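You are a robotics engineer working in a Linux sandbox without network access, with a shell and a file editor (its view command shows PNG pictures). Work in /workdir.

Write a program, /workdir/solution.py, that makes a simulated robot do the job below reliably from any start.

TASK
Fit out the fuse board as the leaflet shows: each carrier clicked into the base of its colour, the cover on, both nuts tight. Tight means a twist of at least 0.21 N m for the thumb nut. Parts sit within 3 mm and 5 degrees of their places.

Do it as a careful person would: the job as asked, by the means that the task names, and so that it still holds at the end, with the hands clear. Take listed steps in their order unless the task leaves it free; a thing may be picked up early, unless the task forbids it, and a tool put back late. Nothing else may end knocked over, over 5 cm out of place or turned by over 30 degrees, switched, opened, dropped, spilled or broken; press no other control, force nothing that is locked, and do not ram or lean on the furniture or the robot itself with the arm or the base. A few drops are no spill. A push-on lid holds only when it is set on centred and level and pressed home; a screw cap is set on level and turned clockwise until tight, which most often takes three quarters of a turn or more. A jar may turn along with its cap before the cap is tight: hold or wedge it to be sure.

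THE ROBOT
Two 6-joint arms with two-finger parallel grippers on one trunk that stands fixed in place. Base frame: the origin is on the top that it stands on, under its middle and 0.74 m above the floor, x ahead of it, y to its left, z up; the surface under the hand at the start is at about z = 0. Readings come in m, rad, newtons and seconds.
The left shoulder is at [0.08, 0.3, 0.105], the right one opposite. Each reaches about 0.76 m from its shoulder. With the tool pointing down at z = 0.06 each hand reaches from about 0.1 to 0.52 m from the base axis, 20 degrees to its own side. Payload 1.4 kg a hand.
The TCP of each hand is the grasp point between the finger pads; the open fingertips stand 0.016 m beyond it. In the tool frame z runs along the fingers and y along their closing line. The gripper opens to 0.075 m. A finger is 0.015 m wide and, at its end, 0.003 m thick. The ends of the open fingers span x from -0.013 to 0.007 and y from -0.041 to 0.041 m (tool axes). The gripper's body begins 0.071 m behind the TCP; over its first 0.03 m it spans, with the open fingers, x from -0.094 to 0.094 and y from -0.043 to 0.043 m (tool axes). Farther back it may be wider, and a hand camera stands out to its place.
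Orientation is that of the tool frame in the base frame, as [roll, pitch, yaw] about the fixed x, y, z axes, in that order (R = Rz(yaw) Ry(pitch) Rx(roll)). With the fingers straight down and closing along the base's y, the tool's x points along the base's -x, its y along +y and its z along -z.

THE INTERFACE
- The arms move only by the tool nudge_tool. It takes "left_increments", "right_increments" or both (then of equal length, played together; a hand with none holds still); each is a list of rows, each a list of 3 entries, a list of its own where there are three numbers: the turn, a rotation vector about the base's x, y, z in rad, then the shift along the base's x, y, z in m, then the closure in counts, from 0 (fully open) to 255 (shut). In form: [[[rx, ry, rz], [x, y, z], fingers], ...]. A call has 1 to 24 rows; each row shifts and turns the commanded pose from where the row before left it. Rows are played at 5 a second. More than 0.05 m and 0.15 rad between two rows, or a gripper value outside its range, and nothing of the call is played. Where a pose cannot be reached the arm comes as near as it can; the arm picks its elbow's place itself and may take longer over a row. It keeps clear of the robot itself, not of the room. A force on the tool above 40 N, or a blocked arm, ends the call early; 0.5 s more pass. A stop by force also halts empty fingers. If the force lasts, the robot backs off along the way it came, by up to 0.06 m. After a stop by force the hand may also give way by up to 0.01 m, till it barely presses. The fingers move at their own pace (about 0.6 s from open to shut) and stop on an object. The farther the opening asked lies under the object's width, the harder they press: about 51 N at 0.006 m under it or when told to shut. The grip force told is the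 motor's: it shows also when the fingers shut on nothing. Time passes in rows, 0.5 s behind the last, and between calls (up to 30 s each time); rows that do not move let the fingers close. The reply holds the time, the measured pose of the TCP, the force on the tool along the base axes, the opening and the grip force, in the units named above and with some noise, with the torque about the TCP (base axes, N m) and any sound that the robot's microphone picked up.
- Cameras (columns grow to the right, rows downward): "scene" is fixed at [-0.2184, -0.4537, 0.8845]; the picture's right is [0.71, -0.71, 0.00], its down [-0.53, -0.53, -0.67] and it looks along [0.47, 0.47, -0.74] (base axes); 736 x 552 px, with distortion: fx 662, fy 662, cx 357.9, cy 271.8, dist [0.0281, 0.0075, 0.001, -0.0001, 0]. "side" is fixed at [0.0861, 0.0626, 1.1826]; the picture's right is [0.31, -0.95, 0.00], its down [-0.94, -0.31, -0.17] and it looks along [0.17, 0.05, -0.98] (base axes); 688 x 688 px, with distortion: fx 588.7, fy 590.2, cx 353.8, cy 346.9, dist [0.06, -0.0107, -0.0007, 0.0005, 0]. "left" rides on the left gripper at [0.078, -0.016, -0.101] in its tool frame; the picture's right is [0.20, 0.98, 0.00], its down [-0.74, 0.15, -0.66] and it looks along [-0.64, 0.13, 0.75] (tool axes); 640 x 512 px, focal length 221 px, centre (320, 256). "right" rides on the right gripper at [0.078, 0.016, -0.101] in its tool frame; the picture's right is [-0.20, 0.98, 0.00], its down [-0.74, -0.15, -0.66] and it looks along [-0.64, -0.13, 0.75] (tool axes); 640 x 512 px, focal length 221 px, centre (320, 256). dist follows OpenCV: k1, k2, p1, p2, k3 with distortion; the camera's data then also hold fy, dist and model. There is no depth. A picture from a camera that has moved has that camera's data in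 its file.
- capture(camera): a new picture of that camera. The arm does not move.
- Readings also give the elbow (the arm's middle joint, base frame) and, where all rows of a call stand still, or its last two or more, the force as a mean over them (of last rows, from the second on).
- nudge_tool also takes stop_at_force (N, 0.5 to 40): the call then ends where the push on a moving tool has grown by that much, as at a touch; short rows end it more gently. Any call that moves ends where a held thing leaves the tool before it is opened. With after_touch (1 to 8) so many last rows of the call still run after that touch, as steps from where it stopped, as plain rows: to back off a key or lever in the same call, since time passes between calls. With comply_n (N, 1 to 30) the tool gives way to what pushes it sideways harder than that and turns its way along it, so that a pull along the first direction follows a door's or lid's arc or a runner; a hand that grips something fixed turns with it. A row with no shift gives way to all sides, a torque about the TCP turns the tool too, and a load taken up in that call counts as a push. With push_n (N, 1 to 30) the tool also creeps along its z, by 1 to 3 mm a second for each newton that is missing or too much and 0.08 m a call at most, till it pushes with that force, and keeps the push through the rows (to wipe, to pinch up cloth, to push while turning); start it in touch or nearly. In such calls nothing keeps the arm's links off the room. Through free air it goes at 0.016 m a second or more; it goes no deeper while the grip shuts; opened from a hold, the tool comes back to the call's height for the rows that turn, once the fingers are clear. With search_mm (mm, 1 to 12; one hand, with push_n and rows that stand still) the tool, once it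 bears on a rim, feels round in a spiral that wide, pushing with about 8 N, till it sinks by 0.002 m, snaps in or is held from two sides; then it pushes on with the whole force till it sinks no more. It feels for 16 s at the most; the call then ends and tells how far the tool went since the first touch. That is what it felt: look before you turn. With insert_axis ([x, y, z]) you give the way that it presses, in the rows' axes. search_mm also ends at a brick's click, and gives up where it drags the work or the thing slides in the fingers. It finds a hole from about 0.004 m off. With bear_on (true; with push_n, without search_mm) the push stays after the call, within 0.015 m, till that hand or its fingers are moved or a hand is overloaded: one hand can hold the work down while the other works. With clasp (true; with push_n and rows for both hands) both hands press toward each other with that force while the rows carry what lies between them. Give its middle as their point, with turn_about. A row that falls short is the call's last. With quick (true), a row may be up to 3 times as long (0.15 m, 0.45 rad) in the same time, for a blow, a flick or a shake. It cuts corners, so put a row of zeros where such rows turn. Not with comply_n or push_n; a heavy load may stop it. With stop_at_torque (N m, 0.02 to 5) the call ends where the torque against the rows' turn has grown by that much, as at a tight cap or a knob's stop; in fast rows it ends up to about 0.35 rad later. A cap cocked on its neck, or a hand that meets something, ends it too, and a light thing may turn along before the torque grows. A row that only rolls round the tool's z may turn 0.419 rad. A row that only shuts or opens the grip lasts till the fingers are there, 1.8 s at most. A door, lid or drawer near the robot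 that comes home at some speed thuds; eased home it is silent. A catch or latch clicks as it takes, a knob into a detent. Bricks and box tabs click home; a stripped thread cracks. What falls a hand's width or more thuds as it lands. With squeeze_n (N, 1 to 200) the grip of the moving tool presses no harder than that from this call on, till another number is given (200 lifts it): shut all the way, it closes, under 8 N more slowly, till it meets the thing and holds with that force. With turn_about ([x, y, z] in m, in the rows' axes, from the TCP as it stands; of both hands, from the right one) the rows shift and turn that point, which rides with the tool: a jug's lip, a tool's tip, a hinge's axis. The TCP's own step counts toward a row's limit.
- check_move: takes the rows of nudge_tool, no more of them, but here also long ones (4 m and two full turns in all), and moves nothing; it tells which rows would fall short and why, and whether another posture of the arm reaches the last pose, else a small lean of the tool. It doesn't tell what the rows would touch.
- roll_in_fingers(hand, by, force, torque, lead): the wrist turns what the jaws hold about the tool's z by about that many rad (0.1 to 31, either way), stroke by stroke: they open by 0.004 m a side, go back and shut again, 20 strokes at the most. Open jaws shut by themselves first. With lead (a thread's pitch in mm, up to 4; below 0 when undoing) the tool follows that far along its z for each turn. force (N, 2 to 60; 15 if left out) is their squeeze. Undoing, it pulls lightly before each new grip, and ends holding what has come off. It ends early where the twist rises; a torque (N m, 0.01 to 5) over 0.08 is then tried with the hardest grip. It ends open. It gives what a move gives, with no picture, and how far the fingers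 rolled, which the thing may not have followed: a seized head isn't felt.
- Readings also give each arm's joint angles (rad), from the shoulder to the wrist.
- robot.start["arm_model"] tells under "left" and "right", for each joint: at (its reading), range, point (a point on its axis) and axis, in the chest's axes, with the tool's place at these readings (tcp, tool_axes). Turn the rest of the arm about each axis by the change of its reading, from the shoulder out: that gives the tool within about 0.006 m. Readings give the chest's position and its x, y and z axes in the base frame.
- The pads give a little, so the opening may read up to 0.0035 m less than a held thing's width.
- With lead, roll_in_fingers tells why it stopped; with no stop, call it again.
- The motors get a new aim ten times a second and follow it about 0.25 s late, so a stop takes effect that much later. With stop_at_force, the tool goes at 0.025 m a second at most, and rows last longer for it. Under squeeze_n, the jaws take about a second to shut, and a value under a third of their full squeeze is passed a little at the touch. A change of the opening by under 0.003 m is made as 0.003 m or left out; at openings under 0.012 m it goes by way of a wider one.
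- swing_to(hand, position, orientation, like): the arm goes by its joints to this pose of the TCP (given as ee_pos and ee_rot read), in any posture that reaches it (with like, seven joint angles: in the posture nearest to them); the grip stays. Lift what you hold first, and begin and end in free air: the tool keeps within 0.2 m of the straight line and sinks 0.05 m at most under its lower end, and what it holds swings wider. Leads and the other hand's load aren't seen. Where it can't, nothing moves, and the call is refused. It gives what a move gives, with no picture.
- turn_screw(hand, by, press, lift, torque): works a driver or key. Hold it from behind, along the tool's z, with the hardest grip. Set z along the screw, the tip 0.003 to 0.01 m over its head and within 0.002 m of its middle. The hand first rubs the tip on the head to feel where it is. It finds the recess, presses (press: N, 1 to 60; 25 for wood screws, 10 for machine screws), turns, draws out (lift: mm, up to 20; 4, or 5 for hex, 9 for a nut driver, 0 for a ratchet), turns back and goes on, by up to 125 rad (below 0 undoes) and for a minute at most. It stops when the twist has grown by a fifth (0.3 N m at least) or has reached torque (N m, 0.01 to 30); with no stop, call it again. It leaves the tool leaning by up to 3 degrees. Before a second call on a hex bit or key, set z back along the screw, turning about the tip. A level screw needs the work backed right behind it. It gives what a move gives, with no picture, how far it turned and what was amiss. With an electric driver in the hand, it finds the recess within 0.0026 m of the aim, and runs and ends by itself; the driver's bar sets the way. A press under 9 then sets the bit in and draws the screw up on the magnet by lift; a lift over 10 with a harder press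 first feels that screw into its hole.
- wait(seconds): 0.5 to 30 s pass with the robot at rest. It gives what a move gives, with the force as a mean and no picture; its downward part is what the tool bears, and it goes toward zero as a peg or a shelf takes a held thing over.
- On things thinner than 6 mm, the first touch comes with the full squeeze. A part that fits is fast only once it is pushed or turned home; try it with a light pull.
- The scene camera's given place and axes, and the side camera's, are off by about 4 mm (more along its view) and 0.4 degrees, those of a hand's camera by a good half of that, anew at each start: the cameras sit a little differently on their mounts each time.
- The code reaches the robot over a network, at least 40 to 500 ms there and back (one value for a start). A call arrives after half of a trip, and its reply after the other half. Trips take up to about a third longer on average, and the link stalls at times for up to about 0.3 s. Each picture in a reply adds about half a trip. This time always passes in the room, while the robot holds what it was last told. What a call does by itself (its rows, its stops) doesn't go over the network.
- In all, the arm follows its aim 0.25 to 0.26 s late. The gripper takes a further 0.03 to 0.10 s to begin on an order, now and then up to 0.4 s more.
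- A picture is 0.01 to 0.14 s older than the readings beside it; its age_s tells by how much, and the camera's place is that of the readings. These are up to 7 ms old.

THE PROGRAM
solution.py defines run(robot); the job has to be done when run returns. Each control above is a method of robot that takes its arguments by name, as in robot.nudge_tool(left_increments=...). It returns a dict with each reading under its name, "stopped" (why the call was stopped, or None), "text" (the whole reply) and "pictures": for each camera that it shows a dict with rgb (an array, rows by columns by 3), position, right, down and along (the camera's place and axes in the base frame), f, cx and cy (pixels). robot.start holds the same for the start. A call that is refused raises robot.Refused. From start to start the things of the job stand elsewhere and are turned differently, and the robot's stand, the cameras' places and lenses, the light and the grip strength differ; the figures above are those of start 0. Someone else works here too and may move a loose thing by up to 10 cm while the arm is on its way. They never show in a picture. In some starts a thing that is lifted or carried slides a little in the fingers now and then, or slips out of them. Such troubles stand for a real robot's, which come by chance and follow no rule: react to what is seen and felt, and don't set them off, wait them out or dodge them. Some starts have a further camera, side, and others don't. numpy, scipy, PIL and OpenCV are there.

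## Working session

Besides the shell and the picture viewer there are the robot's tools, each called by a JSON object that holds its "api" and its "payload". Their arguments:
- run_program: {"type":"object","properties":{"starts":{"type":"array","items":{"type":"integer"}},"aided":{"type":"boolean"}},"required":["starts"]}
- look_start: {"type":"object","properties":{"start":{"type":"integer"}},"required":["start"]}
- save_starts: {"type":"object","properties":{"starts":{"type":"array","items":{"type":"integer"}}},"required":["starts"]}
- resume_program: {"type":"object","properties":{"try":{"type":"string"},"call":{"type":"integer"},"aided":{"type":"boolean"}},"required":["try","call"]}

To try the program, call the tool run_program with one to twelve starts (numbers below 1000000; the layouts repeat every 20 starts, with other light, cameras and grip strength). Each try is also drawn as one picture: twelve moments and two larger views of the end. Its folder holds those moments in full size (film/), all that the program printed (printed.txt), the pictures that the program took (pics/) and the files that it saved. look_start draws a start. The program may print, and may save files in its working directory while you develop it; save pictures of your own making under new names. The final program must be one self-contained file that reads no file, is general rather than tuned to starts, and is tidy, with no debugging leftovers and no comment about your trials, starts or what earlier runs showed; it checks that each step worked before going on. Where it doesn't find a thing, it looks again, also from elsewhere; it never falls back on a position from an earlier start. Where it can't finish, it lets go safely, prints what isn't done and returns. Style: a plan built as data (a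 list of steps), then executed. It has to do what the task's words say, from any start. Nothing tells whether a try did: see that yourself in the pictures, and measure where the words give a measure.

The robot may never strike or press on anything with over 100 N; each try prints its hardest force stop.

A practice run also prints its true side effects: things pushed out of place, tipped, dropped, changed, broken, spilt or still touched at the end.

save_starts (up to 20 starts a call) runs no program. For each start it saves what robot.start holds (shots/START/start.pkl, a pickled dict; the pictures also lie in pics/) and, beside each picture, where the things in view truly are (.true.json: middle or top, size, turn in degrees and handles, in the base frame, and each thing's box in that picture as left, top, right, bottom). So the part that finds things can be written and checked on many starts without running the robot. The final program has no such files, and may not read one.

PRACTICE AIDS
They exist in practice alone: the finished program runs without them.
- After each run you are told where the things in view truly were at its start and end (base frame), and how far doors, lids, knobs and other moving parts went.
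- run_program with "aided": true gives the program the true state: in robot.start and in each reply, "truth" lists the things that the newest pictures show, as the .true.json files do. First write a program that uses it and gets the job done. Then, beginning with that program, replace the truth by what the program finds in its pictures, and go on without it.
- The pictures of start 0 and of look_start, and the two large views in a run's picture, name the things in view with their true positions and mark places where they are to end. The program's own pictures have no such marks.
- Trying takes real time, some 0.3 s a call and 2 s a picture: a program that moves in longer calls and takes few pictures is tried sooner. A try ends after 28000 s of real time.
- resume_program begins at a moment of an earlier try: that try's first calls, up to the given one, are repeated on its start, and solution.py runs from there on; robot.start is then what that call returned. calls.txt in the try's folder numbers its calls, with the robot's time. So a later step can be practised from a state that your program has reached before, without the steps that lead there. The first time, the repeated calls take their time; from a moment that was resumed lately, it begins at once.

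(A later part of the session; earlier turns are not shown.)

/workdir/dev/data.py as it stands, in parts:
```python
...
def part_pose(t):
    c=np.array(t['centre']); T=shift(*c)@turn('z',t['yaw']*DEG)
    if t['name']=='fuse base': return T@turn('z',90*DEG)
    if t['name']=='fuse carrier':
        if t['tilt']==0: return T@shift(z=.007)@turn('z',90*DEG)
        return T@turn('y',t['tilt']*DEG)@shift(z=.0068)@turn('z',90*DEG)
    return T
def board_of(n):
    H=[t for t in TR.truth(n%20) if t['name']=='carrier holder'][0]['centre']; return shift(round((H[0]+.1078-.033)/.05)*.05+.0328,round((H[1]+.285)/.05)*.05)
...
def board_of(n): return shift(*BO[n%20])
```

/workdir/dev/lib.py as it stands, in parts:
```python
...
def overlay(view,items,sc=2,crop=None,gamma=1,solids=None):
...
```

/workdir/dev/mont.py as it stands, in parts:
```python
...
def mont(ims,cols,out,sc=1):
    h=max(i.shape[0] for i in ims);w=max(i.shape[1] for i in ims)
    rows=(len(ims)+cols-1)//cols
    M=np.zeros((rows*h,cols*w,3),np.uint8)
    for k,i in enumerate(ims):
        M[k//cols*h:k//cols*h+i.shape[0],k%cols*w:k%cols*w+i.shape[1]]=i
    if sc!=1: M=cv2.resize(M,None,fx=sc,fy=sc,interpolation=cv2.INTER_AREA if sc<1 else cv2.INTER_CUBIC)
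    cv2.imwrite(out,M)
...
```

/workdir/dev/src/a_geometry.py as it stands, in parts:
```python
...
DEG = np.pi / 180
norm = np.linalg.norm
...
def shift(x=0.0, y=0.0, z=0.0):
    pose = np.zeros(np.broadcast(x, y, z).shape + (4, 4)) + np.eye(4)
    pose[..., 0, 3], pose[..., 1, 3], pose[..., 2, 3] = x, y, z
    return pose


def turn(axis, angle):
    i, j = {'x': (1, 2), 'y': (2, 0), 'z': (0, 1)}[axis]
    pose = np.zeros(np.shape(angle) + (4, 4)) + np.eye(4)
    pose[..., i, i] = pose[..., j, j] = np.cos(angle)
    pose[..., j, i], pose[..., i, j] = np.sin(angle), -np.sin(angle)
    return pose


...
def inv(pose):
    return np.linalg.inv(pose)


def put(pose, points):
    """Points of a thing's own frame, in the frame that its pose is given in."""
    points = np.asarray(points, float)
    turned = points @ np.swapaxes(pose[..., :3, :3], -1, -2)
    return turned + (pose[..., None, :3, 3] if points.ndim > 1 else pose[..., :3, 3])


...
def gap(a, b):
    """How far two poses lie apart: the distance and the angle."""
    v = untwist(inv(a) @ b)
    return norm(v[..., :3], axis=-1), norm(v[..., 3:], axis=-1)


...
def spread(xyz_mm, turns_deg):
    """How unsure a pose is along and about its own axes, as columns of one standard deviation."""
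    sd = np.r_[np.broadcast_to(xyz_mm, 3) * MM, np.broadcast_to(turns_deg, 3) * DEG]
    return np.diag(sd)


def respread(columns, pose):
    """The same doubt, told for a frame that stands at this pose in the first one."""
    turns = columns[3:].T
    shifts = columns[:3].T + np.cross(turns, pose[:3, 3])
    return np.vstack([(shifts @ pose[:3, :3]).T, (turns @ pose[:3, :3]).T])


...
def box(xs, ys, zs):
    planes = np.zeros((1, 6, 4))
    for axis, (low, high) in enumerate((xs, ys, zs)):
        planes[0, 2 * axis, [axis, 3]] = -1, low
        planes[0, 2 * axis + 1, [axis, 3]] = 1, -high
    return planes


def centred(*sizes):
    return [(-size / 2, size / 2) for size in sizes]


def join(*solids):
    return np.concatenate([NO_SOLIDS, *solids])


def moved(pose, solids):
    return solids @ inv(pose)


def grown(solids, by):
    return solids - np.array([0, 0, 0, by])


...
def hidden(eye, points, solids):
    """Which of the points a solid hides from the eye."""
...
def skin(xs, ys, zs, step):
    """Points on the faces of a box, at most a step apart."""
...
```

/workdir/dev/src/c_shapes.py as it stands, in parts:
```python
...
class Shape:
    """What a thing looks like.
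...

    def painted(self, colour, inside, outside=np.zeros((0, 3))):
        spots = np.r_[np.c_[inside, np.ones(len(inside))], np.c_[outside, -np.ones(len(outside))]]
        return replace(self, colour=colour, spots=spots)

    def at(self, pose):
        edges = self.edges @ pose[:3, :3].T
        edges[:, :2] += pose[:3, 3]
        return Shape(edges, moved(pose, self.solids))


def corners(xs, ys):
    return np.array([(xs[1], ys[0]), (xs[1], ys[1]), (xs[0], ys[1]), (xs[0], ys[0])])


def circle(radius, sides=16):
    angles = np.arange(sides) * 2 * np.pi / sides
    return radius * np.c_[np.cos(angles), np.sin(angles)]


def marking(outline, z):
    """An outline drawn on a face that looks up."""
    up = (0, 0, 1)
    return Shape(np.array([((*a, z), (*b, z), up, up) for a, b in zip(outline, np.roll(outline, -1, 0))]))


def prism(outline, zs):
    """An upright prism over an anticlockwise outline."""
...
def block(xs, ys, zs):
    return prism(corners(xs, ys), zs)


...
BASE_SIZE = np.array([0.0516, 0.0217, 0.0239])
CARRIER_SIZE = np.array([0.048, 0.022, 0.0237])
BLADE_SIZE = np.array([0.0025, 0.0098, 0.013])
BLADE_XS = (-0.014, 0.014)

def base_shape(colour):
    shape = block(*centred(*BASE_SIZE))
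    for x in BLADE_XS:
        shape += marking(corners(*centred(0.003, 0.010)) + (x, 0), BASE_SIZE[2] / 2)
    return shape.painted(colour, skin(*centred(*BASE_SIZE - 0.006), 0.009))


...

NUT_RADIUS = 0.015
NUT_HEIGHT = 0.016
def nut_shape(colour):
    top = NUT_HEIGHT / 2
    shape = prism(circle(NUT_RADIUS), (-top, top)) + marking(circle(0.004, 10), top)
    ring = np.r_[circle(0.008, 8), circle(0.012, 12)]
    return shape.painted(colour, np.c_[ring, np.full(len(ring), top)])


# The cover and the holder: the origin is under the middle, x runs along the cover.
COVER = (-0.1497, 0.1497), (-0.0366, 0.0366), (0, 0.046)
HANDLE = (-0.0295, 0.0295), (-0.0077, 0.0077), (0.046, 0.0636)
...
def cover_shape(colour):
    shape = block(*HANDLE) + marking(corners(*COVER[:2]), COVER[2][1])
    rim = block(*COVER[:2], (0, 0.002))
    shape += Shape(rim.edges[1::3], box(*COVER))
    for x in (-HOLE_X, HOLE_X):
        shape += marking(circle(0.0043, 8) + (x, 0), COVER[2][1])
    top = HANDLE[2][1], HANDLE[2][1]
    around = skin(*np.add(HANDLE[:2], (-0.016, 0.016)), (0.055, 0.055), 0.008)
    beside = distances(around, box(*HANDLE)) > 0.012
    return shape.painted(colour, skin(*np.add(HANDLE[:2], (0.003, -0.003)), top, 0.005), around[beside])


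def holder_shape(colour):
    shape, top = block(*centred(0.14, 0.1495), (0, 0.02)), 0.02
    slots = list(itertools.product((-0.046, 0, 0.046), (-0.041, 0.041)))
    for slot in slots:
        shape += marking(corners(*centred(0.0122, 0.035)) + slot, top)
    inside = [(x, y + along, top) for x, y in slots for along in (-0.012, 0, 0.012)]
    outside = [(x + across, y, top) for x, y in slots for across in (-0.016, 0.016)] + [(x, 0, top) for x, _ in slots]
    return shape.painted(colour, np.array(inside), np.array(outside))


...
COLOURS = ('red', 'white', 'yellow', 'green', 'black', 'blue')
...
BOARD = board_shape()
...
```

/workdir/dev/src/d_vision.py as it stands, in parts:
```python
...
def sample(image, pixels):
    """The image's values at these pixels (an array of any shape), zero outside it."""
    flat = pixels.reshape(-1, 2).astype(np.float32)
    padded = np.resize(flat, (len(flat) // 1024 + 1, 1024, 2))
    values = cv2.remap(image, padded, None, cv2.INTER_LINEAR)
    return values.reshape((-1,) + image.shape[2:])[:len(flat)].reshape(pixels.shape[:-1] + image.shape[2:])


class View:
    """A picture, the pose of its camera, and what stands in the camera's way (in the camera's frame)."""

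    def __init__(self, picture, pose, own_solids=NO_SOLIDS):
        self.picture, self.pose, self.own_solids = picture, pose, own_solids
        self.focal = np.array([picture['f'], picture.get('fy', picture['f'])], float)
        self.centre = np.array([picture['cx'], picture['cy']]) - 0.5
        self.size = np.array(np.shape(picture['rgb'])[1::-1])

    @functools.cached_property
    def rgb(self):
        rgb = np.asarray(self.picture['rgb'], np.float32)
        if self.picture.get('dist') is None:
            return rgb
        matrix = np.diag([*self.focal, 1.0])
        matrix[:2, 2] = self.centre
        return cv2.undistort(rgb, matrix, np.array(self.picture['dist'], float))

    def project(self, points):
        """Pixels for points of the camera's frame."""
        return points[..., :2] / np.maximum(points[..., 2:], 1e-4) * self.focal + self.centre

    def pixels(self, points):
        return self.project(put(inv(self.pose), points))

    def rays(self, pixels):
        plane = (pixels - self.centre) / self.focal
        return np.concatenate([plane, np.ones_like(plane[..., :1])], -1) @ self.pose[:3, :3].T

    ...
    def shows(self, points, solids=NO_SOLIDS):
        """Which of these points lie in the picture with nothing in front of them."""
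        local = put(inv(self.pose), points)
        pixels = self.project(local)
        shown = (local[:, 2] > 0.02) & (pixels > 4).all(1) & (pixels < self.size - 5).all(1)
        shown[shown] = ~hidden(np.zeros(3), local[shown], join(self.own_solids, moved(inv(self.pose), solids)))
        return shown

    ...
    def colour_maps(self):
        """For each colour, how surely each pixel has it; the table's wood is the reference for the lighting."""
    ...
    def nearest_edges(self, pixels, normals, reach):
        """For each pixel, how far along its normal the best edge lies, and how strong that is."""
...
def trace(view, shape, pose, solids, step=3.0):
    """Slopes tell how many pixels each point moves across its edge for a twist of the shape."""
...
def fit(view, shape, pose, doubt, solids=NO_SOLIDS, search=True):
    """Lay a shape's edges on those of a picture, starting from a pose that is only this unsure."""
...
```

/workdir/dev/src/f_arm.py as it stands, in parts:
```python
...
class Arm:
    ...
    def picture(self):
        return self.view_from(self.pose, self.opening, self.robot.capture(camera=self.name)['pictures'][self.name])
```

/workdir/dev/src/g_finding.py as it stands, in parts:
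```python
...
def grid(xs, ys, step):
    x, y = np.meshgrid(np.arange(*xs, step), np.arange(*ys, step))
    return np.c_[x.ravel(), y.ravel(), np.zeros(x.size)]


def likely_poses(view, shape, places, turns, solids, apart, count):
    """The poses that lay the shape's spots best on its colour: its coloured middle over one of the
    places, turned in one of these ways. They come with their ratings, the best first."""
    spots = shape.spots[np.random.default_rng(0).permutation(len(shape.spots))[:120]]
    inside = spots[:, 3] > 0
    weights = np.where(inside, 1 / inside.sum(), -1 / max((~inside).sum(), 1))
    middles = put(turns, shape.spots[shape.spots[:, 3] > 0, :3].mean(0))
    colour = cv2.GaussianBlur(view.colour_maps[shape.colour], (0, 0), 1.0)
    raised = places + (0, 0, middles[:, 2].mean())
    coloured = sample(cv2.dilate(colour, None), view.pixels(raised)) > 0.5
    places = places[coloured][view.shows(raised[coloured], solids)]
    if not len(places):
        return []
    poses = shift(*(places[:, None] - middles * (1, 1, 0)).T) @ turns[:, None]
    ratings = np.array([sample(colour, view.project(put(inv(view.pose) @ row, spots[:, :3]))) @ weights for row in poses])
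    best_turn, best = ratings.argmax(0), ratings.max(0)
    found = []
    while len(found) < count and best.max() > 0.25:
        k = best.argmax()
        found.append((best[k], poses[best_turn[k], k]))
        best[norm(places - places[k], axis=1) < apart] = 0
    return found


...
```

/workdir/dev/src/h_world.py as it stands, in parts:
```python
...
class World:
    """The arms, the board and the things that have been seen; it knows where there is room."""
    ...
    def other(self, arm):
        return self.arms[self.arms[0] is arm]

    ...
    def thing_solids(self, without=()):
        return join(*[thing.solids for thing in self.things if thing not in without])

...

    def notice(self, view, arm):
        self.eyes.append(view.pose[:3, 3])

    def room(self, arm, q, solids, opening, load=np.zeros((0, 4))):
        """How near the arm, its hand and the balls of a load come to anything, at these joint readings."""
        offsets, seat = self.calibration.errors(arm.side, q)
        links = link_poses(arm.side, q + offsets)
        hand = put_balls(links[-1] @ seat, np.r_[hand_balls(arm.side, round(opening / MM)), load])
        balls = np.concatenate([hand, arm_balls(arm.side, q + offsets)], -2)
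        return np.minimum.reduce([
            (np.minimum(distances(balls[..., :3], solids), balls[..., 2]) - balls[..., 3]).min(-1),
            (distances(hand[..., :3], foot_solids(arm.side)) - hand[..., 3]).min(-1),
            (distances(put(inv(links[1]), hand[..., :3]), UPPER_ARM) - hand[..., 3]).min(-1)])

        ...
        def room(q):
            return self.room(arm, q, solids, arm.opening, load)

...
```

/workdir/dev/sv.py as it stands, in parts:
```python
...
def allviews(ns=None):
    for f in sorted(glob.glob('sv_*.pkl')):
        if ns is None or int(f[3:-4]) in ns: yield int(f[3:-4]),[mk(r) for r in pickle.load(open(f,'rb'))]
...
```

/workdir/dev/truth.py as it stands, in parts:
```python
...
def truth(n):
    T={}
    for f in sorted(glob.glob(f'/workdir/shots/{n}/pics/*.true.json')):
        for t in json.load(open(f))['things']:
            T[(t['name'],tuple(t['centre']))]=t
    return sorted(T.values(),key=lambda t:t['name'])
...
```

```bash
cd /workdir/dev; python - <<'E'
def sub(f,a,b):
    s=open(f).read(); assert s.count(a)==1,(f,a,s.count(a)); open(f,'w').write(s.replace(a,b))
f='src/c_shapes.py'
s=open(f).read(); a=s.index('def base_shape'); b=s.index('NUT_RADIUS')
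s=s[:a]+'''def slots():
    return sum((marking(corners(*centred(0.003, 0.010)) + (x, 0), BASE_SIZE[2] / 2) for x in BLADE_XS), NO_SHAPE)


def blades():
    top = -CARRIER_SIZE[2] / 2
    return sum((block(*centred(*BLADE_SIZE[:2]), (top - BLADE_SIZE[2], top)).at(shift(x)) for x in BLADE_XS), NO_SHAPE)


def lettering(xs, z):
    """Strokes across a label."""
    return Shape(np.array([((x, -0.004, z), (x, 0.004, z), (0, 0, 1), (0, 0, 1)) for x in xs]))


def body_shape(colour, size=np.array([0.0498, 0.0226, 0.0226])):
    """A plain block; by default, what a base and a carrier have in common."""
    return block(*centred(*size)).painted(colour, skin(*centred(*size - 0.006), 0.009))


def base_shape(colour):
    return body_shape(colour, BASE_SIZE) + slots()


def carrier_shape(colour):
    (length, y, z), bevel = CARRIER_SIZE / 2, 0.003
    profile = np.array([(y, -z), (y, z - bevel), (y - bevel, z), (bevel - y, z), (-y, z - bevel), (-y, -z)])
    edges = prism(profile, (-length, length)).at(turn('z', 90 * DEG) @ turn('x', 90 * DEG)).edges
    return replace(body_shape(colour, CARRIER_SIZE - (0, 0.002, 0.002)), edges=edges) + blades()


'''+s[b:]
s=s.replace('def corners(','NO_SHAPE = Shape(np.zeros((0, 4, 3)))\n\n\ndef corners(')
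s=s.replace('''    slots = list(itertools.product((-0.046, 0, 0.046), (-0.041, 0.041)))
    for slot in slots:
        shape += marking(corners(*centred(0.0122, 0.035)) + slot, top)''','''    holes = list(itertools.product((-0.046, 0, 0.046), (-0.041, 0.041)))
    for hole in holes:
        shape += marking(corners(*centred(0.0122, 0.035)) + hole, top)''').replace('for x, y in slots','for x, y in holes').replace('for x, _ in slots','for x, _ in holes')
s+='''

@dataclass(eq=False)
class Kind:
    """A kind of thing: its shape, the boxes that hold it, and the marks that tell it and its top from others."""
    name: str
    shape: callable
    boxes: list
    marks: Shape = None

    def __post_init__(self):
        self.shape = functools.cache(self.shape)
        self.solids = join(*[box(*bounds) for bounds in self.boxes])
        self.points = np.concatenate([skin(*bounds, max(0.012, bounds[0][1] / 8)) for bounds in self.boxes])


BASE = Kind('base', base_shape, [centred(*BASE_SIZE)], slots() + slots() + lettering((-0.002, 0.002), BASE_SIZE[2] / 2))
CARRIER = Kind('carrier', carrier_shape, [centred(*CARRIER_SIZE), ((-0.0153, 0.0153), (-0.005, 0.005), (-0.0255, 0))],
               blades() + lettering(np.linspace(-0.014, 0.014, 6), CARRIER_SIZE[2] / 2))
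BODY = Kind('base or carrier', body_shape, [centred(0.0498, 0.0226, 0.0226)])
NUT = Kind('nut', nut_shape, [centred(1.8 * NUT_RADIUS, 1.8 * NUT_RADIUS, NUT_HEIGHT)])
COVER = Kind('cover', cover_shape, [HOOD, HANDLE])
HOLDER = Kind('holder', holder_shape, [centred(0.14, 0.15) + [(0, 0.02)]])
'''
s=s.replace('COVER = (-0.1497','HOOD = (-0.1497').replace('COVER[','HOOD[').replace('box(*COVER)','box(*HOOD)')
open(f,'w').write(s)
E
cat >> src/g_finding.py <<'E'


def mark_votes(view, pose, solids):
    """How well a picture bears out that a block is a base or a carrier, at each quarter turn about its length."""
    votes = np.zeros((2, 4))
    for (row, kind), quarters in itertools.product(enumerate((BASE, CARRIER)), range(4)):
        shape = kind.shape(None)
        found = fit(view, shape, pose @ turn('x', quarters * 90 * DEG), spread(1.5, 1.5), solids, search=False)
        marks = trace(view, replace(kind.marks, solids=shape.solids), found.pose, solids)
        if len(marks.points):
            offsets, strength = view.nearest_edges(marks.pixels, marks.normals, 1.5)
            votes[row, quarters] = (np.clip(strength / 0.18, 0, 1) * np.exp(-offsets ** 2) - 0.35).sum()
    return votes


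@dataclass(eq=False)
class Thing:
    """A thing on the bench. Its clarity is that of the best picture of it."""
    kind: Kind
    colour: str
    pose: np.ndarray
    clarity: float = 0.0
    votes: np.ndarray = field(default_factory=lambda: np.zeros((2, 4)))
    lead: float = 0.0
    loose: bool = True

    def __str__(self):
        return f'{self.colour} {self.kind.name}'

    @property
    def is_block(self):
        return self.colour in COLOURS

    @property
    def shape(self):
        return self.kind.shape(self.colour)

    @property
    def solids(self):
        return moved(self.pose, self.kind.solids)

    @property
    def middle(self):
        return put(self.pose, self.shape.spots[self.shape.spots[:, 3] > 0, :3].mean(0))

    def clarity_in(self, view, solids):
        spots = put(self.pose, self.shape.spots[self.shape.spots[:, 3] > 0, :3])
        return view.shows(spots, solids).mean() ** 3 * 0.2 / max(norm(self.middle - view.pose[:3, 3]), 0.2)

    def fit_in(self, view, solids, unsure_mm, unsure_deg, tilt_deg=0.7):
        """Its fit in a picture, as a thing that stays about as high and as level as it is."""
        level = shift(*self.pose[:3, 3])
        spin = 0.01 if self.kind is NUT else unsure_deg / (1 if self.is_block else 2)
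        doubt = spread((unsure_mm, unsure_mm, 1.5 + 0.4 * tilt_deg), (tilt_deg, tilt_deg, spin))
        shape = BODY.shape(self.colour) if self.is_block and self.lead < 4 else self.shape
        return fit(view, shape, self.pose, respread(doubt, inv(level) @ self.pose), solids)

    def count_votes(self, view, pose, solids):
        """Weigh anew what kind of block it is and where its top lies. A base mostly stands, a carrier mostly lies."""
        self.votes = self.votes + mark_votes(view, pose, solids)
        ups = (self.pose @ turn('x', np.arange(4) * 90 * DEG))[:, 2, 2]
        likely = self.votes + 4 * np.array([ups > 0.7, abs(ups) < 0.7])
        row, quarters = np.unravel_index(likely.argmax(), likely.shape)
        self.kind, self.lead = (BASE, CARRIER)[row], np.diff(np.sort(likely.ravel()))[-1]
        self.pose, self.votes = self.pose @ turn('x', quarters * 90 * DEG), np.roll(self.votes, -quarters, 1)


def convincing(found, kind):
    least_support, least_count = {NUT: (0.55, 18), COVER: (0.55, 120), HOLDER: (0.7, 100)}.get(kind, (0.58, 25))
    return found.support > least_support and found.count > least_count and found.colour > 0.5


def sightings(view, kind, colour, places, solids):
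    """The things of this kind and colour that a picture shows, resting on these places."""
    rest = shift(z=-kind.points[:, 2].min())
    turns = rest[None] if kind is NUT else turn('z', np.arange(0, 180, 10) * DEG) @ rest
    found = []
    for rating, pose in likely_poses(view, kind.shape(colour), places, turns, solids, 0.025, 4):
        thing = Thing(kind, colour, pose)
        if rating > 0.45 and thing.clarity_in(view, solids) > 0.25:
            laid = thing.fit_in(view, solids, 4, 8)
            if convincing(laid, kind):
                thing.pose = laid.pose
                found.append((laid.support + 0.5 * laid.colour, thing))
    return found
E
python - <<'E'
def sub(f,a,b):
    s=open(f).read(); assert s.count(a)==1,(f,a,s.count(a)); open(f,'w').write(s.replace(a,b))
sub('/workdir/dev/src/h_world.py','''    def notice(self, view, arm):
        self.eyes.append(view.pose[:3, 3])
''','''    def resting_places(self):
        """Points on the bench and on the holder where a loose thing may lie."""
        bench = grid((-0.02, 0.75), self.board[1, 3] + np.array([-0.64, 0.64]), 0.005)
        on_holder = [put(thing.pose, grid(*HOLDER.boxes[0][:2], 0.005) + (0, 0, HOLDER.boxes[0][2][1]))
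                     for thing in self.things if thing.kind is HOLDER]
        return np.concatenate([bench, *on_holder])

    def follow(self, thing, view, solids):
        """Look for a known thing where it was; tells whether it still counts as being there."""
        clarity = thing.clarity_in(view, solids)
        if clarity < 0.3:
            return True
        found = thing.fit_in(view, solids, 4, 4)
        if not convincing(found, thing.kind):
            if found.colour < 0.3 and clarity > min(0.55, 0.7 * thing.clarity):
                self.things.remove(thing)
            return False
        if clarity > 0.7 * thing.clarity or gap(thing.pose, found.pose)[0] > 0.01:
            thing.pose, thing.clarity = found.pose, clarity
        if thing.is_block and thing.lead < 25:
            thing.count_votes(view, found.pose, solids)
        return True

    def notice(self, view, screens):
        """Bring the list of things up to date with a picture."""
        eye, screens = view.pose[:3, 3], join(screens, moved(self.board, BOARD.solids))
        self.eyes.append(eye)
        doubtful = [thing for thing in self.things[:]
                    if thing.loose and not self.follow(thing, view, join(screens, self.thing_solids([thing])))]
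        for wanted in ([(HOLDER, 'dark'), (COVER, 'cream')], [(NUT, 'brass')] + [(BODY, colour) for colour in COLOURS]):
            known = [thing for thing in self.things if thing not in doubtful]
            solids = join(screens, *[grown(thing.solids, 0.002) for thing in known])
            places = self.resting_places()
            places = places[norm(places - eye, axis=1) < 0.6]
            found = [sighting for kind, colour in wanted for sighting in sightings(view, kind, colour, places, solids)]
            fresh = []
            for _, thing in sorted(found, key=lambda sighting: -sighting[0]):
                behind = eye + 1.2 * (thing.middle - eye)
                if not hidden(eye, behind[None], join(*[other.solids for other in fresh]))[0]:
                    fresh.append(thing)
                    self.enter(thing, view, solids, doubtful)

    def enter(self, thing, view, solids, doubtful):
        thing.clarity = thing.clarity_in(view, solids)
        if thing.is_block:
            thing.count_votes(view, thing.pose, solids)
        replaced = [other for other in self.things if other.loose and other.colour == thing.colour
                    and (thing.kind in (COVER, HOLDER) or norm(other.middle - thing.middle) < 0.025)]
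        if all(other in doubtful or other.clarity < thing.clarity for other in replaced):
            self.things = [other for other in self.things if other not in replaced] + [thing]
''')
E
cat > t_d.py <<'E'
exec(open('sv.py').read())
class W0(World):
    def __init__(s,n): s.things=[]; s.eyes=[]; s.B=board_of(n)
    board=property(lambda s:s.B)
def judge(W,n):
    T=TR.truth(n%20); used=set(); msg=[]; errs=[]
    for t in T:
        c=np.array(t['centre']); m=min(W.things,key=lambda h:norm(h.pose[:2,3]-c[:2])); d=norm(m.pose[:2,3]-c[:2])
        if d>.02: msg.append('MISS %s %s'%(t['name'],c[:2])); continue
        used.add(m)
        if m.kind.name not in t['name'].split()[-1]: msg.append('KIND %s at %s lead %.0f'%(m,c[:2],m.lead)); continue
        P=part_pose(t) if m.is_block else shift(*c)@turn('z',t['yaw']*DEG)
        if m.is_block and m.pose[:3,2]@P[:3,2]<.9: msg.append('TOP %s at %s lead %.0f'%(m,c[:2],m.lead))
        elif m.is_block and m.lead<5: msg.append('weak %s %.0f'%(m,m.lead))
        errs.append((norm(m.pose[:2,3]-P[:2,3])*1e3,0 if m.kind is NUT else np.degrees(np.arccos(min(1,abs(m.pose[:3,0]@P[:3,0]))))))
    msg+=['FALSE %s %s cl %.2f'%(h,h.pose[:3,3].round(3),h.clarity) for h in W.things if h not in used]
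    print(n,'err mm',np.percentile([e[0] for e in errs],[50,100]).round(1),'deg',np.percentile([e[1] for e in errs],[50,100]).round(1),'; '.join(msg))
if sys.argv[0]=='t_d.py':
  for n,vs in allviews([int(a) for a in sys.argv[1:]] or None):
    W=W0(n); t=time.time()
    for v in vs:
        if v.tag in('lock','survey'): W.notice(v,v.screens)
    print('%.0fs'%(time.time()-t),end=' '); judge(W,n)
E
(OMP_NUM_THREADS=1 python t_d.py 100 102 103 105 106 > a.txt 2>&1 & OMP_NUM_THREADS=1 python t_d.py 107 108 110 113 115 > b.txt 2>&1; wait); cat a.txt b.txt
```

```text
19s 100 err mm [2.4 5.8] deg [0.4 2.3] MISS carrier holder [ 0.375 -0.235]; weak black carrier 2; FALSE brass nut [ 0.309 -0.156  0.008] cl 0.40; FALSE brass nut [ 0.352 -0.156  0.008] cl 0.39; FALSE white carrier [0.446 0.54  0.009] cl 0.39
20s 102 err mm [1.1 7.9] deg [0.5 1.7] MISS carrier holder [ 0.325 -0.335]; FALSE brass nut [ 0.329 -0.522  0.009] cl 0.17; FALSE white base [0.264 0.34  0.01 ] cl 0.42; FALSE white base [0.239 0.331 0.012] cl 0.44; FALSE brass nut [ 0.322 -0.255  0.01 ] cl 0.47
19s 103 err mm [1.3 4.3] deg [0.7 2.6] MISS carrier holder [ 0.375 -0.385]; KIND blue base at [ 0.348 -0.279] lead 5; FALSE white carrier [0.27  0.255 0.012] cl 0.51
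22s 105 err mm [1.7 6.5] deg [0.8 3.5] MISS carrier holder [ 0.325 -0.285]; weak red carrier 2
18s 106 err mm [1.8 6.9] deg [0.7 2.3] MISS carrier holder [ 0.425 -0.335]; FALSE white carrier [0.45  0.337 0.012] cl 0.48
19s 107 err mm [1.2 3.5] deg [0.8 3.3] MISS carrier holder [ 0.41  -0.353]; KIND brass nut at [0.559 0.16 ] lead 0; weak yellow carrier 3; MISS fuse carrier [ 0.45  -0.289]; FALSE green base [ 0.468 -0.305  0.019] cl 0.36; FALSE brass nut [ 0.58  -0.276  0.007] cl 0.38; FALSE white carrier [0.52  0.377 0.012] cl 0.41; FALSE white carrier [0.52  0.241 0.011] cl 0.42
19s 108 err mm [2.1 9.7] deg [0.7 3.2] MISS carrier holder [ 0.425 -0.185]
17s 110 err mm [ 4.2 13.1] deg [ 0.8 59.7] MISS carrier holder [ 0.425 -0.285]; TOP green carrier at [ 0.338 -0.388] lead 27
16s 113 err mm [1.6 8.8] deg [0.7 1.7] MISS carrier holder [ 0.411 -0.403]; MISS fuse carrier [ 0.444 -0.311]; FALSE white base [0.25  0.383 0.01 ] cl 0.40
17s 115 err mm [ 2.3 11.2] deg [0.6 2.3] MISS carrier holder [ 0.425 -0.535]; weak black base 1; weak white carrier 2
```

```bash
cd /workdir/dev; python - <<'E'
def sub(f,a,b):
    s=open(f).read(); assert s.count(a)==1,(f,a,s.count(a)); open(f,'w').write(s.replace(a,b))
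f='src/g_finding.py'
sub(f,"middles = put(turns, shape.spots[shape.spots[:, 3] > 0, :3].mean(0))","middles = put(turns, shape.middle)")
s=open(f).read(); s=s[:s.index('@dataclass(eq=False)\nclass Thing')]+'''QUARTER_TURNS = turn('x', np.arange(4) * 90 * DEG)


@dataclass(eq=False)
class Thing:
    """A thing on the bench, with the clarity and the eye of the picture that its pose is from."""
    kind: Kind
    colour: str
    pose: np.ndarray
    clarity: float = 0.0
    eye: np.ndarray = None
    votes: np.ndarray = field(default_factory=lambda: np.zeros((2, 4)))
    kind_known: bool = False
    loose: bool = True

    def __str__(self):
        return f'{self.colour} {self.kind.name}' if self.is_block else self.kind.name

    @property
    def is_block(self):
        return self.colour in COLOURS

    @property
    def shape(self):
        return self.kind.shape(self.colour)

    @property
    def solids(self):
        return moved(self.pose, self.kind.solids)

    @property
    def middle(self):
        return put(self.pose, self.shape.middle)

    def clarity_in(self, view, solids):
        shown = view.shows(put(self.pose, self.shape.coloured), solids).mean()
        return shown ** 3 * 0.2 / max(norm(self.middle - view.pose[:3, 3]), 0.2)

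    def fit_in(self, view, solids, across_mm, up_mm, tilt_deg, turn_deg, shape=None):
        doubt = spread((across_mm, across_mm, up_mm), (tilt_deg, tilt_deg, 0.01 if self.kind is NUT else turn_deg))
        return fit(view, shape or self.shape, self.pose, respread(doubt, shift(*-self.pose[:3, 3]) @ self.pose), solids)

    def chances(self):
        """For a block, its votes with what is usual: a base mostly stands and a carrier mostly lies."""
        ups = (self.pose @ QUARTER_TURNS)[:, 2, 2]
        chances = self.votes + 4 * np.array([ups > 0.7, abs(ups) < 0.7])
        return chances - 100 * self.kind_known * np.array([[self.kind is not BASE], [self.kind is not CARRIER]])

    @property
    def lead(self):
        return np.diff(np.sort(self.chances().ravel()))[-1] if self.is_block else np.inf

    def decide(self):
        row, quarters = np.unravel_index(self.chances().argmax(), (2, 4))
        self.kind, self.pose = (BASE, CARRIER)[row], self.pose @ QUARTER_TURNS[quarters]
        self.votes = np.roll(self.votes, -quarters, 1)

    def seen_at(self, pose, view, solids):
        """Take in a sighting: its pose unless a clearer one is known, and what it tells of a block's kind."""
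        if self.is_block:
            alike = pose @ np.r_[QUARTER_TURNS, turn('z', np.pi) @ QUARTER_TURNS]
            pose = alike[gap(self.pose, alike)[1].argmin()]
        clarity = replace(self, pose=pose).clarity_in(view, solids)
        if clarity > 0.8 * self.clarity or norm(pose[:3, 3] - self.pose[:3, 3]) > 0.015 / clarity:
            self.pose, self.clarity, self.eye = pose, clarity, view.pose[:3, 3]
        if self.is_block and self.lead < 25:
            self.votes = self.votes + mark_votes(view, pose, solids)
            self.decide()


def convincing(found, kind):
    least_support, least_count = {NUT: (0.55, 18), COVER: (0.55, 120), HOLDER: (0.7, 100)}.get(kind, (0.58, 25))
    return found.support > least_support and found.count > least_count and found.colour > 0.5


def sightings(view, wanted, places, solids):
    """The things of these kinds and colours that a picture shows, resting on these places."""
    found, things, eye = [], [], view.pose[:3, 3]
    for kind, colour in wanted:
        rest = shift(z=-kind.points[:, 2].min())
        turns = rest[None] if kind is NUT else turn('z', np.arange(0, 180, 10) * DEG) @ rest
        for rating, pose in likely_poses(view, kind.shape(colour), places, turns, solids, 0.025, 4):
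            thing = Thing(kind, colour, pose)
            if rating > 0.45 and thing.clarity_in(view, solids) > 0.25:
                laid = thing.fit_in(view, solids, 4, 1.8, 0.7, 6)
                if convincing(laid, kind):
                    found.append((laid.support + 0.5 * laid.colour, replace(thing, pose=laid.pose)))
    for _, thing in sorted(found, key=lambda sighting: -sighting[0]):
        behind = eye + 1.2 * (thing.middle - eye)
        if not hidden(eye, behind[None], grown(join(*[other.solids for other in things]), 0.003))[0]:
            things.append(thing)
    return things
'''
s=s.replace("pose @ turn('x', quarters * 90 * DEG), spread(1.5","pose @ QUARTER_TURNS[quarters], spread(1.5")
s=s.replace("QUARTER_TURNS = turn('x', np.arange(4) * 90 * DEG)\n\n\n","").replace("def mark_votes","QUARTER_TURNS = turn('x', np.arange(4) * 90 * DEG)\n\n\ndef mark_votes")
open(f,'w').write(s)
f='src/c_shapes.py'
sub(f,'''    def painted(''','''    @functools.cached_property
    def coloured(self):
        return self.spots[self.spots[:, 3] > 0, :3]

    @functools.cached_property
    def middle(self):
        """The middle of its colour; for one in patches, of the nearest patch."""
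        mean = self.coloured.mean(0)
        far = norm(self.coloured - mean, axis=1)
        return mean if far.min() < 0.012 else self.coloured[far.argmin()]

    def painted(''')
sub(f,'''    ring = np.r_[circle(0.008, 8), circle(0.012, 12)]
    return shape.painted(colour, np.c_[ring, np.full(len(ring), top)])''','''    ring, others = np.r_[circle(0.008, 8), circle(0.012, 12)], np.r_[circle(0.0005, 6), circle(0.021, 12)]
    return shape.painted(colour, np.c_[ring, np.full(20, top)], np.c_[others, np.full(18, top)])''')
f='src/h_world.py'
s=open(f).read(); a=s.index('    def follow(self'); b=s.index('    def room(self')
s=s[:a]+'''    def notice(self, view, screens):
        """Bring the list of things up to date with a picture: the big ones first, as they hide small ones."""
        eye = view.pose[:3, 3]
        self.eyes.append(eye)
        for wanted in ([(HOLDER, 'dark'), (COVER, 'cream')], [(NUT, 'brass')] + [(BODY, colour) for colour in COLOURS]):
            sought = [thing for thing in self.things if thing.loose and thing.colour in dict(wanted[::-1]).values()
                      or thing.loose and thing.colour in [colour for _, colour in wanted]]
            firm = [thing.solids for thing in self.things
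                    if not thing.loose or thing.kind in (HOLDER, COVER) and thing not in sought]
            solids = join(screens, moved(self.board, BOARD.solids), *firm)
            places = self.resting_places()
            seen = [self.enter(sighting, view, solids)
                    for sighting in sightings(view, wanted, places[norm(places - eye, axis=1) < 0.6], solids)]
            for thing in sought:
                if thing not in seen and thing in self.things:
                    self.miss(thing, view, join(solids, self.thing_solids([thing])))

    def enter(self, sighting, view, solids):
        """List a sighting, as a thing that is known already or as a new one."""
        single = sighting.kind in (COVER, HOLDER)
        rivals = [thing for thing in self.things if thing.loose and (
            thing.kind is sighting.kind if single else norm(thing.middle - sighting.middle) < 0.028)]
        thing = next((thing for thing in rivals if thing.colour == sighting.colour), sighting)
        thing.seen_at(sighting.pose, view, solids)
        if thing is sighting and any(rival.clarity > thing.clarity for rival in rivals):
            return None
        self.things = [thing] + [other for other in self.things if other not in rivals and not (
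            single and other.loose and hidden(other.eye, other.middle[None], thing.solids)[0])]
        return thing

    def miss(self, thing, view, solids):
        """A picture that should show a thing does not: strike it out if its colour is gone too, else doubt it."""
        clarity = thing.clarity_in(view, solids)
        if clarity > min(0.5, 0.7 * thing.clarity):
            thing.clarity *= 0.7
            if thing.fit_in(view, solids, 4, 2, 1, 4).colour < 0.3 or thing.clarity < 0.2:
                self.things.remove(thing)

'''+s[b:]
s=s.replace('''thing.loose and thing.colour in dict(wanted[::-1]).values()
                      or thing.loose and''','thing.loose and')
open(f,'w').write(s)
E
cat > pd.sh <<'E'
(OMP_NUM_THREADS=1 python t_d.py 100 102 103 105 106 > a.txt 2>&1 & OMP_NUM_THREADS=1 python t_d.py 107 108 110 113 115 > b.txt 2>&1; wait); cat a.txt b.txt
E
sh pd.sh
```

```text
20s 100 err mm [3.4 8.3] deg [0.8 2.1] weak black base 4
21s 102 err mm [ 2.5 15.1] deg [0.6 3.4] MISS fuse carrier [ 0.268 -0.535]
23s 103 err mm [2.8 8.3] deg [0.8 2.2] KIND blue base at [ 0.348 -0.279] lead 12
23s 105 err mm [2.8 8.5] deg [1.3 4.4] weak white base 2
20s 106 err mm [3.4 9.4] deg [0.6 2.1] weak white carrier 4
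20s 107 err mm [1.6 5.9] deg [0.7 3.3] MISS fuse carrier [ 0.45  -0.289]
22s 108 err mm [ 3.1 15.5] deg [0.9 2.1] 
20s 110 err mm [ 2.  13.6] deg [ 0.8 59.4] TOP green carrier at [ 0.338 -0.388] lead 26; MISS thumb nut [ 0.641 -0.227]
19s 113 err mm [ 2.2 14.4] deg [ 0.9 13.7] TOP white carrier at [ 0.444 -0.311] lead 8
18s 115 err mm [1.9 8.7] deg [0.7 3.5] weak white carrier 4; MISS thumb nut [ 0.365 -0.643]
```

```bash
cd /workdir/dev; cat > t_v.py <<'E'
exec(open('t_d.py').read())
ims=[]
for n,c,kind,col in ((102,(.268,-.535,.011),BODY,None),(107,(.45,-.289,.03),BODY,'green'),(110,(.641,-.227,.016),NUT,'brass'),(115,(.365,-.643,.016),NUT,'brass')):
    vs=dict(allviews([n]))[n]; c=np.array(c)
    vs=sorted([v for v in vs if v.tag in('lock','survey') and v.shows(c[None],v.screens)[0]],key=lambda v:norm(v.pose[:3,3]-c))[:3]
    for v in vs:
        cc=col or max(COLOURS,key=lambda k:sample(v.colour_maps[k],v.pixels(c[None]))[0])
        pl=grid(c[0]+np.array([-.03,.03]),c[1]+np.array([-.03,.03]),.005)+(0,0,.02*(n==107)); rest=shift(z=-kind.points[:,2].min())
        L=likely_poses(v,kind.shape(cc),pl,rest[None] if kind is NUT else turn('z',np.arange(0,180,10)*DEG)@rest,v.screens,.025,1); it=[]
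        for r,p in L:
            t=Thing(kind,cc,p); f=t.fit_in(v,v.screens,4,1.8,.7,6); print(n,cc,'d%.2f r%.2f cl%.2f s%.2f c%.2f n%d'%(norm(v.pose[:3,3]-c),r,t.clarity_in(v,v.screens),f.support,f.colour,f.count),(f.pose[:3,3]-c).round(3)); it=[(t.shape,f.pose,(255,0,255))]
        if not L: print(n,cc,'none',norm(v.pose[:3,3]-c).round(2))
        ims.append(overlay(v,it,sc=2.5,crop=(v.pixels(c),(40,35)),gamma=.8))
mont(ims,6,'o.png')
for n,vs in allviews([108,102]):
  for t in TR.truth(n%20):
    if t['name']!='fuse base': continue
    P=part_pose(t); o=[]
    for i,v in enumerate(vs):
        d=norm(v.pose[:3,3]-P[:3,3])
        if d<.5 and v.shows(put(P,BASE.points),v.screens).mean()>.95:
            f=fit(v,base_shape(None).__class__(base_shape(None).edges,BASE.solids),P,spread((7,7,1.5),(.7,.7,3)),v.screens)
            if f.support>.7: o.append('%d%s%.0f:%.0f'%(i,'.x'[v.ok],d*100,norm(f.pose[:2,3]-P[:2,3])*1e3))
    print(n,P[:2,3],*o)
E
python t_v.py
```

```text
102 white d0.28 r0.98 cl0.69 s0.89 c0.98 n56 [ 0.009 -0.011 -0.004]
102 white d0.30 r0.99 cl0.65 s0.84 c0.99 n52 [ 0.009 -0.01  -0.004]
102 white d0.33 r0.99 cl0.60 s0.82 c1.00 n33 [ 0.005 -0.007 -0.006]
107 green d0.27 r0.89 cl0.73 s0.86 c0.90 n59 [ 0.005  0.    -0.005]
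107 green d0.28 r0.87 cl0.72 s0.90 c0.88 n59 [ 0.005  0.001 -0.006]
107 green d0.28 r0.88 cl0.72 s0.89 c0.89 n59 [ 0.005  0.    -0.006]
110 brass d0.36 r0.45 cl0.56 s0.75 c0.42 n30 [-0.006  0.001 -0.005]
110 brass d0.37 r0.51 cl0.54 s0.68 c0.61 n27 [-0.003  0.002 -0.006]
110 brass d0.42 r0.54 cl0.48 s0.62 c0.51 n27 [-0.007  0.    -0.005]
115 brass d0.36 r0.63 cl0.56 s0.58 c0.63 n29 [-0.003  0.001 -0.006]
115 brass d0.38 r0.61 cl0.53 s0.56 c0.65 n28 [-0.001 -0.002 -0.008]
115 brass d0.38 r0.61 cl0.53 s0.54 c0.65 n28 [-0.001 -0.    -0.008]
102 [ 0.277 -0.061] 0x31:3 2x28:1 11x36:1 14x33:1 17x43:2 18x31:1 19x31:1 20x33:1 28x26:1
102 [0.304 0.41 ] 21x30:2 23.25:6 24.29:7 25.29:6 27x36:2
102 [0.18  0.158] 3x48:1 14x42:1 15x31:2 16x31:2 17x27:2
102 [0.25 0.  ] 3x36:1 11x39:1 14x34:1 17x38:1 20x29:0 28x29:2
102 [0.363 0.174] 3x49:1 5x40:0 15x40:0 16x40:0 17x39:3 21x32:1 22x25:1 26x27:1 27x34:1 28x47:1
102 [0.098 0.013] 14x32:1 17x31:1
108 [0.401 0.379] 5x46:2 18x40:2 19x31:0 20x28:1 21x28:1 22x31:0 23.36:4 26x28:0
108 [0.178 0.271] 12x39:1 13x39:1 29x41:2
108 [0.342 0.121] 4x33:1 10x49:1 12x37:1 13x37:2 14x39:1 17x34:1 18x36:1 29x27:1
108 [0.504 0.343] 1x45:0 5x46:3 18x47:1 19x34:0 20x34:1 21x34:1 22x38:1 23.44:8 26x35:1
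108 [0.339 0.285] 4x47:4 5x37:2 12x46:0 13x46:1 18x34:0 23.32:4 29x41:1
108 [0.29  0.197] 4x41:2 5x30:1 12x38:1 13x38:1 14x34:3 18x31:2 29x33:2
```

```bash
cd /workdir/dev; cat > t_v.py <<'E'
exec(open('t_d.py').read())
for n,c,col in ((102,(.268,-.535),'white'),(107,(.45,-.289),'green')):
    vs=dict(allviews([n]))[n]; W=W0(n); last=None
    for i,v in enumerate(vs[:26]):
        W.notice(v,v.screens); s=[(str(t),t.pose[:3,3].round(3).tolist(),round(float(t.clarity),2)) for t in W.things if norm(t.pose[:2,3]-c)<.08 and t.colour==col]
        if s!=last: print(n,i,v.ok,s)
        last=s
E
python t_v.py
```

```text
102 0 True []
102 6 False [('white carrier', [0.278, -0.548, 0.008], 0.56)]
102 7 False [('white carrier', [0.278, -0.548, 0.007], 0.56)]
102 8 False []
107 0 True []
107 10 True [('green base', [0.451, -0.289, 0.029], 0.27)]
107 11 True []
```

View /workdir/dev/o.png

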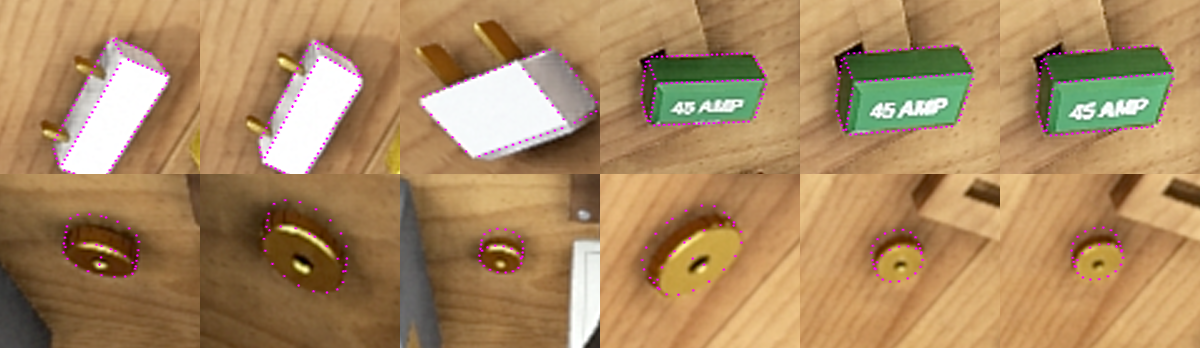

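```bash
cd /workdir/dev; python - <<'E'
def sub(f,a,b):
    s=open(f).read(); assert s.count(a)==1,(f,a,s.count(a)); open(f,'w').write(s.replace(a,b))
sub('src/h_world.py','''        if clarity > min(0.5, 0.7 * thing.clarity):
''','''        around = thing.middle + np.c_[circle(0.03, 8), np.zeros(8)]
        if clarity > min(0.5, 0.7 * thing.clarity) and view.shows(around).all():
''')
sub('src/c_shapes.py',"np.r_[circle(0.0005, 6), circle(0.021, 12)]","np.r_[circle(0.0005, 3), circle(0.021, 15)]")
f='src/g_finding.py'
sub(f,'''    least_support, least_count = {NUT: (0.55, 18), COVER: (0.55, 120), HOLDER: (0.7, 100)}.get(kind, (0.58, 25))
    return found.support > least_support and found.count > least_count and found.colour > 0.5''','''    least = {NUT: (0.5, 18, 0.4), COVER: (0.55, 120, 0.5), HOLDER: (0.7, 100, 0.5)}.get(kind, (0.58, 25, 0.5))
    return np.greater((found.support, found.count, found.colour), least).all()''')
sub(f,"rating > 0.45 and","rating > 0.38 and")
E
cat > t_v.py <<'E'
exec(open('t_d.py').read())
n=107; vs=dict(allviews([n]))[n]; W=W0(n)
for i,v in enumerate(vs[:11]): W.notice(v,v.screens)
v=vs[11]; H=[t for t in W.things if t.kind is HOLDER][0]; print(H.pose[:3,3])
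S=join(v.screens,H.solids); pl=W.resting_places()
for r,p in likely_poses(v,BODY.shape('green'),pl,turn('z',np.arange(0,180,10)*DEG)@shift(z=.0113),S,.025,4):
    t=Thing(BODY,'green',p); f=t.fit_in(v,S,4,1.8,.7,6); print(r,p[:3,3],t.clarity_in(v,S),f.support,f.colour,f.count)
E
python t_v.py
```

```text
[ 0.4108 -0.3534 -0.0009]
0.8507250325381757 [ 0.451  -0.2853  0.0305] 0.7265860130851393 0.9107367397934704 0.8993834980033537 48
0.7613418898249347 [ 0.47   -0.275   0.0113] 0.2462920878707168 0.8002551522326561 0.8993763421711167 38
0.5137989210791633 [ 0.4375 -0.3063  0.0305] 0.7522626061106403 0.5357818154676773 0.8417452827095986 48
0.41876847103617365 [ 0.4628 -0.3095  0.0305] 0.7113687843654475 0.560170087236179 0.5384547752141953 40
```

```bash
cd /workdir/dev; cat >> t_v.py <<'E'
e=World.enter
def en(s,g,v,so):
    r=e(s,g,v,so); print(g,g.pose[:3,3],r is g, r and r.clarity,[str(t) for t in s.things if t.colour=='green']); return r
World.enter=en; W.notice(v,v.screens)
E
python t_v.py | tail -12
```

```text
[ 0.4108 -0.3534 -0.0009]
0.8507250325381757 [ 0.451  -0.2853  0.0305] 0.7265860130851393 0.9107367397934704 0.8993834980033537 48
0.7613418898249347 [ 0.47   -0.275   0.0113] 0.2462920878707168 0.8002551522326561 0.8993763421711167 38
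0.5137989210791633 [ 0.4375 -0.3063  0.0305] 0.7522626061106403 0.5357818154676773 0.8417452827095986 48
0.41876847103617365 [ 0.4628 -0.3095  0.0305] 0.7113687843654475 0.560170087236179 0.5384547752141953 40
holder [ 0.411  -0.3532 -0.0015] False 0.7109831153810386 ['green base']
yellow base or carrier [ 0.5703 -0.2718  0.0076] False 0.5319696826955761 ['green base']
nut [ 0.2989 -0.3751  0.0014] False 0.8125558788544994 ['green base']
nut [ 0.3685 -0.4746  0.0073] False 0.6786476697052188 ['green base']
```

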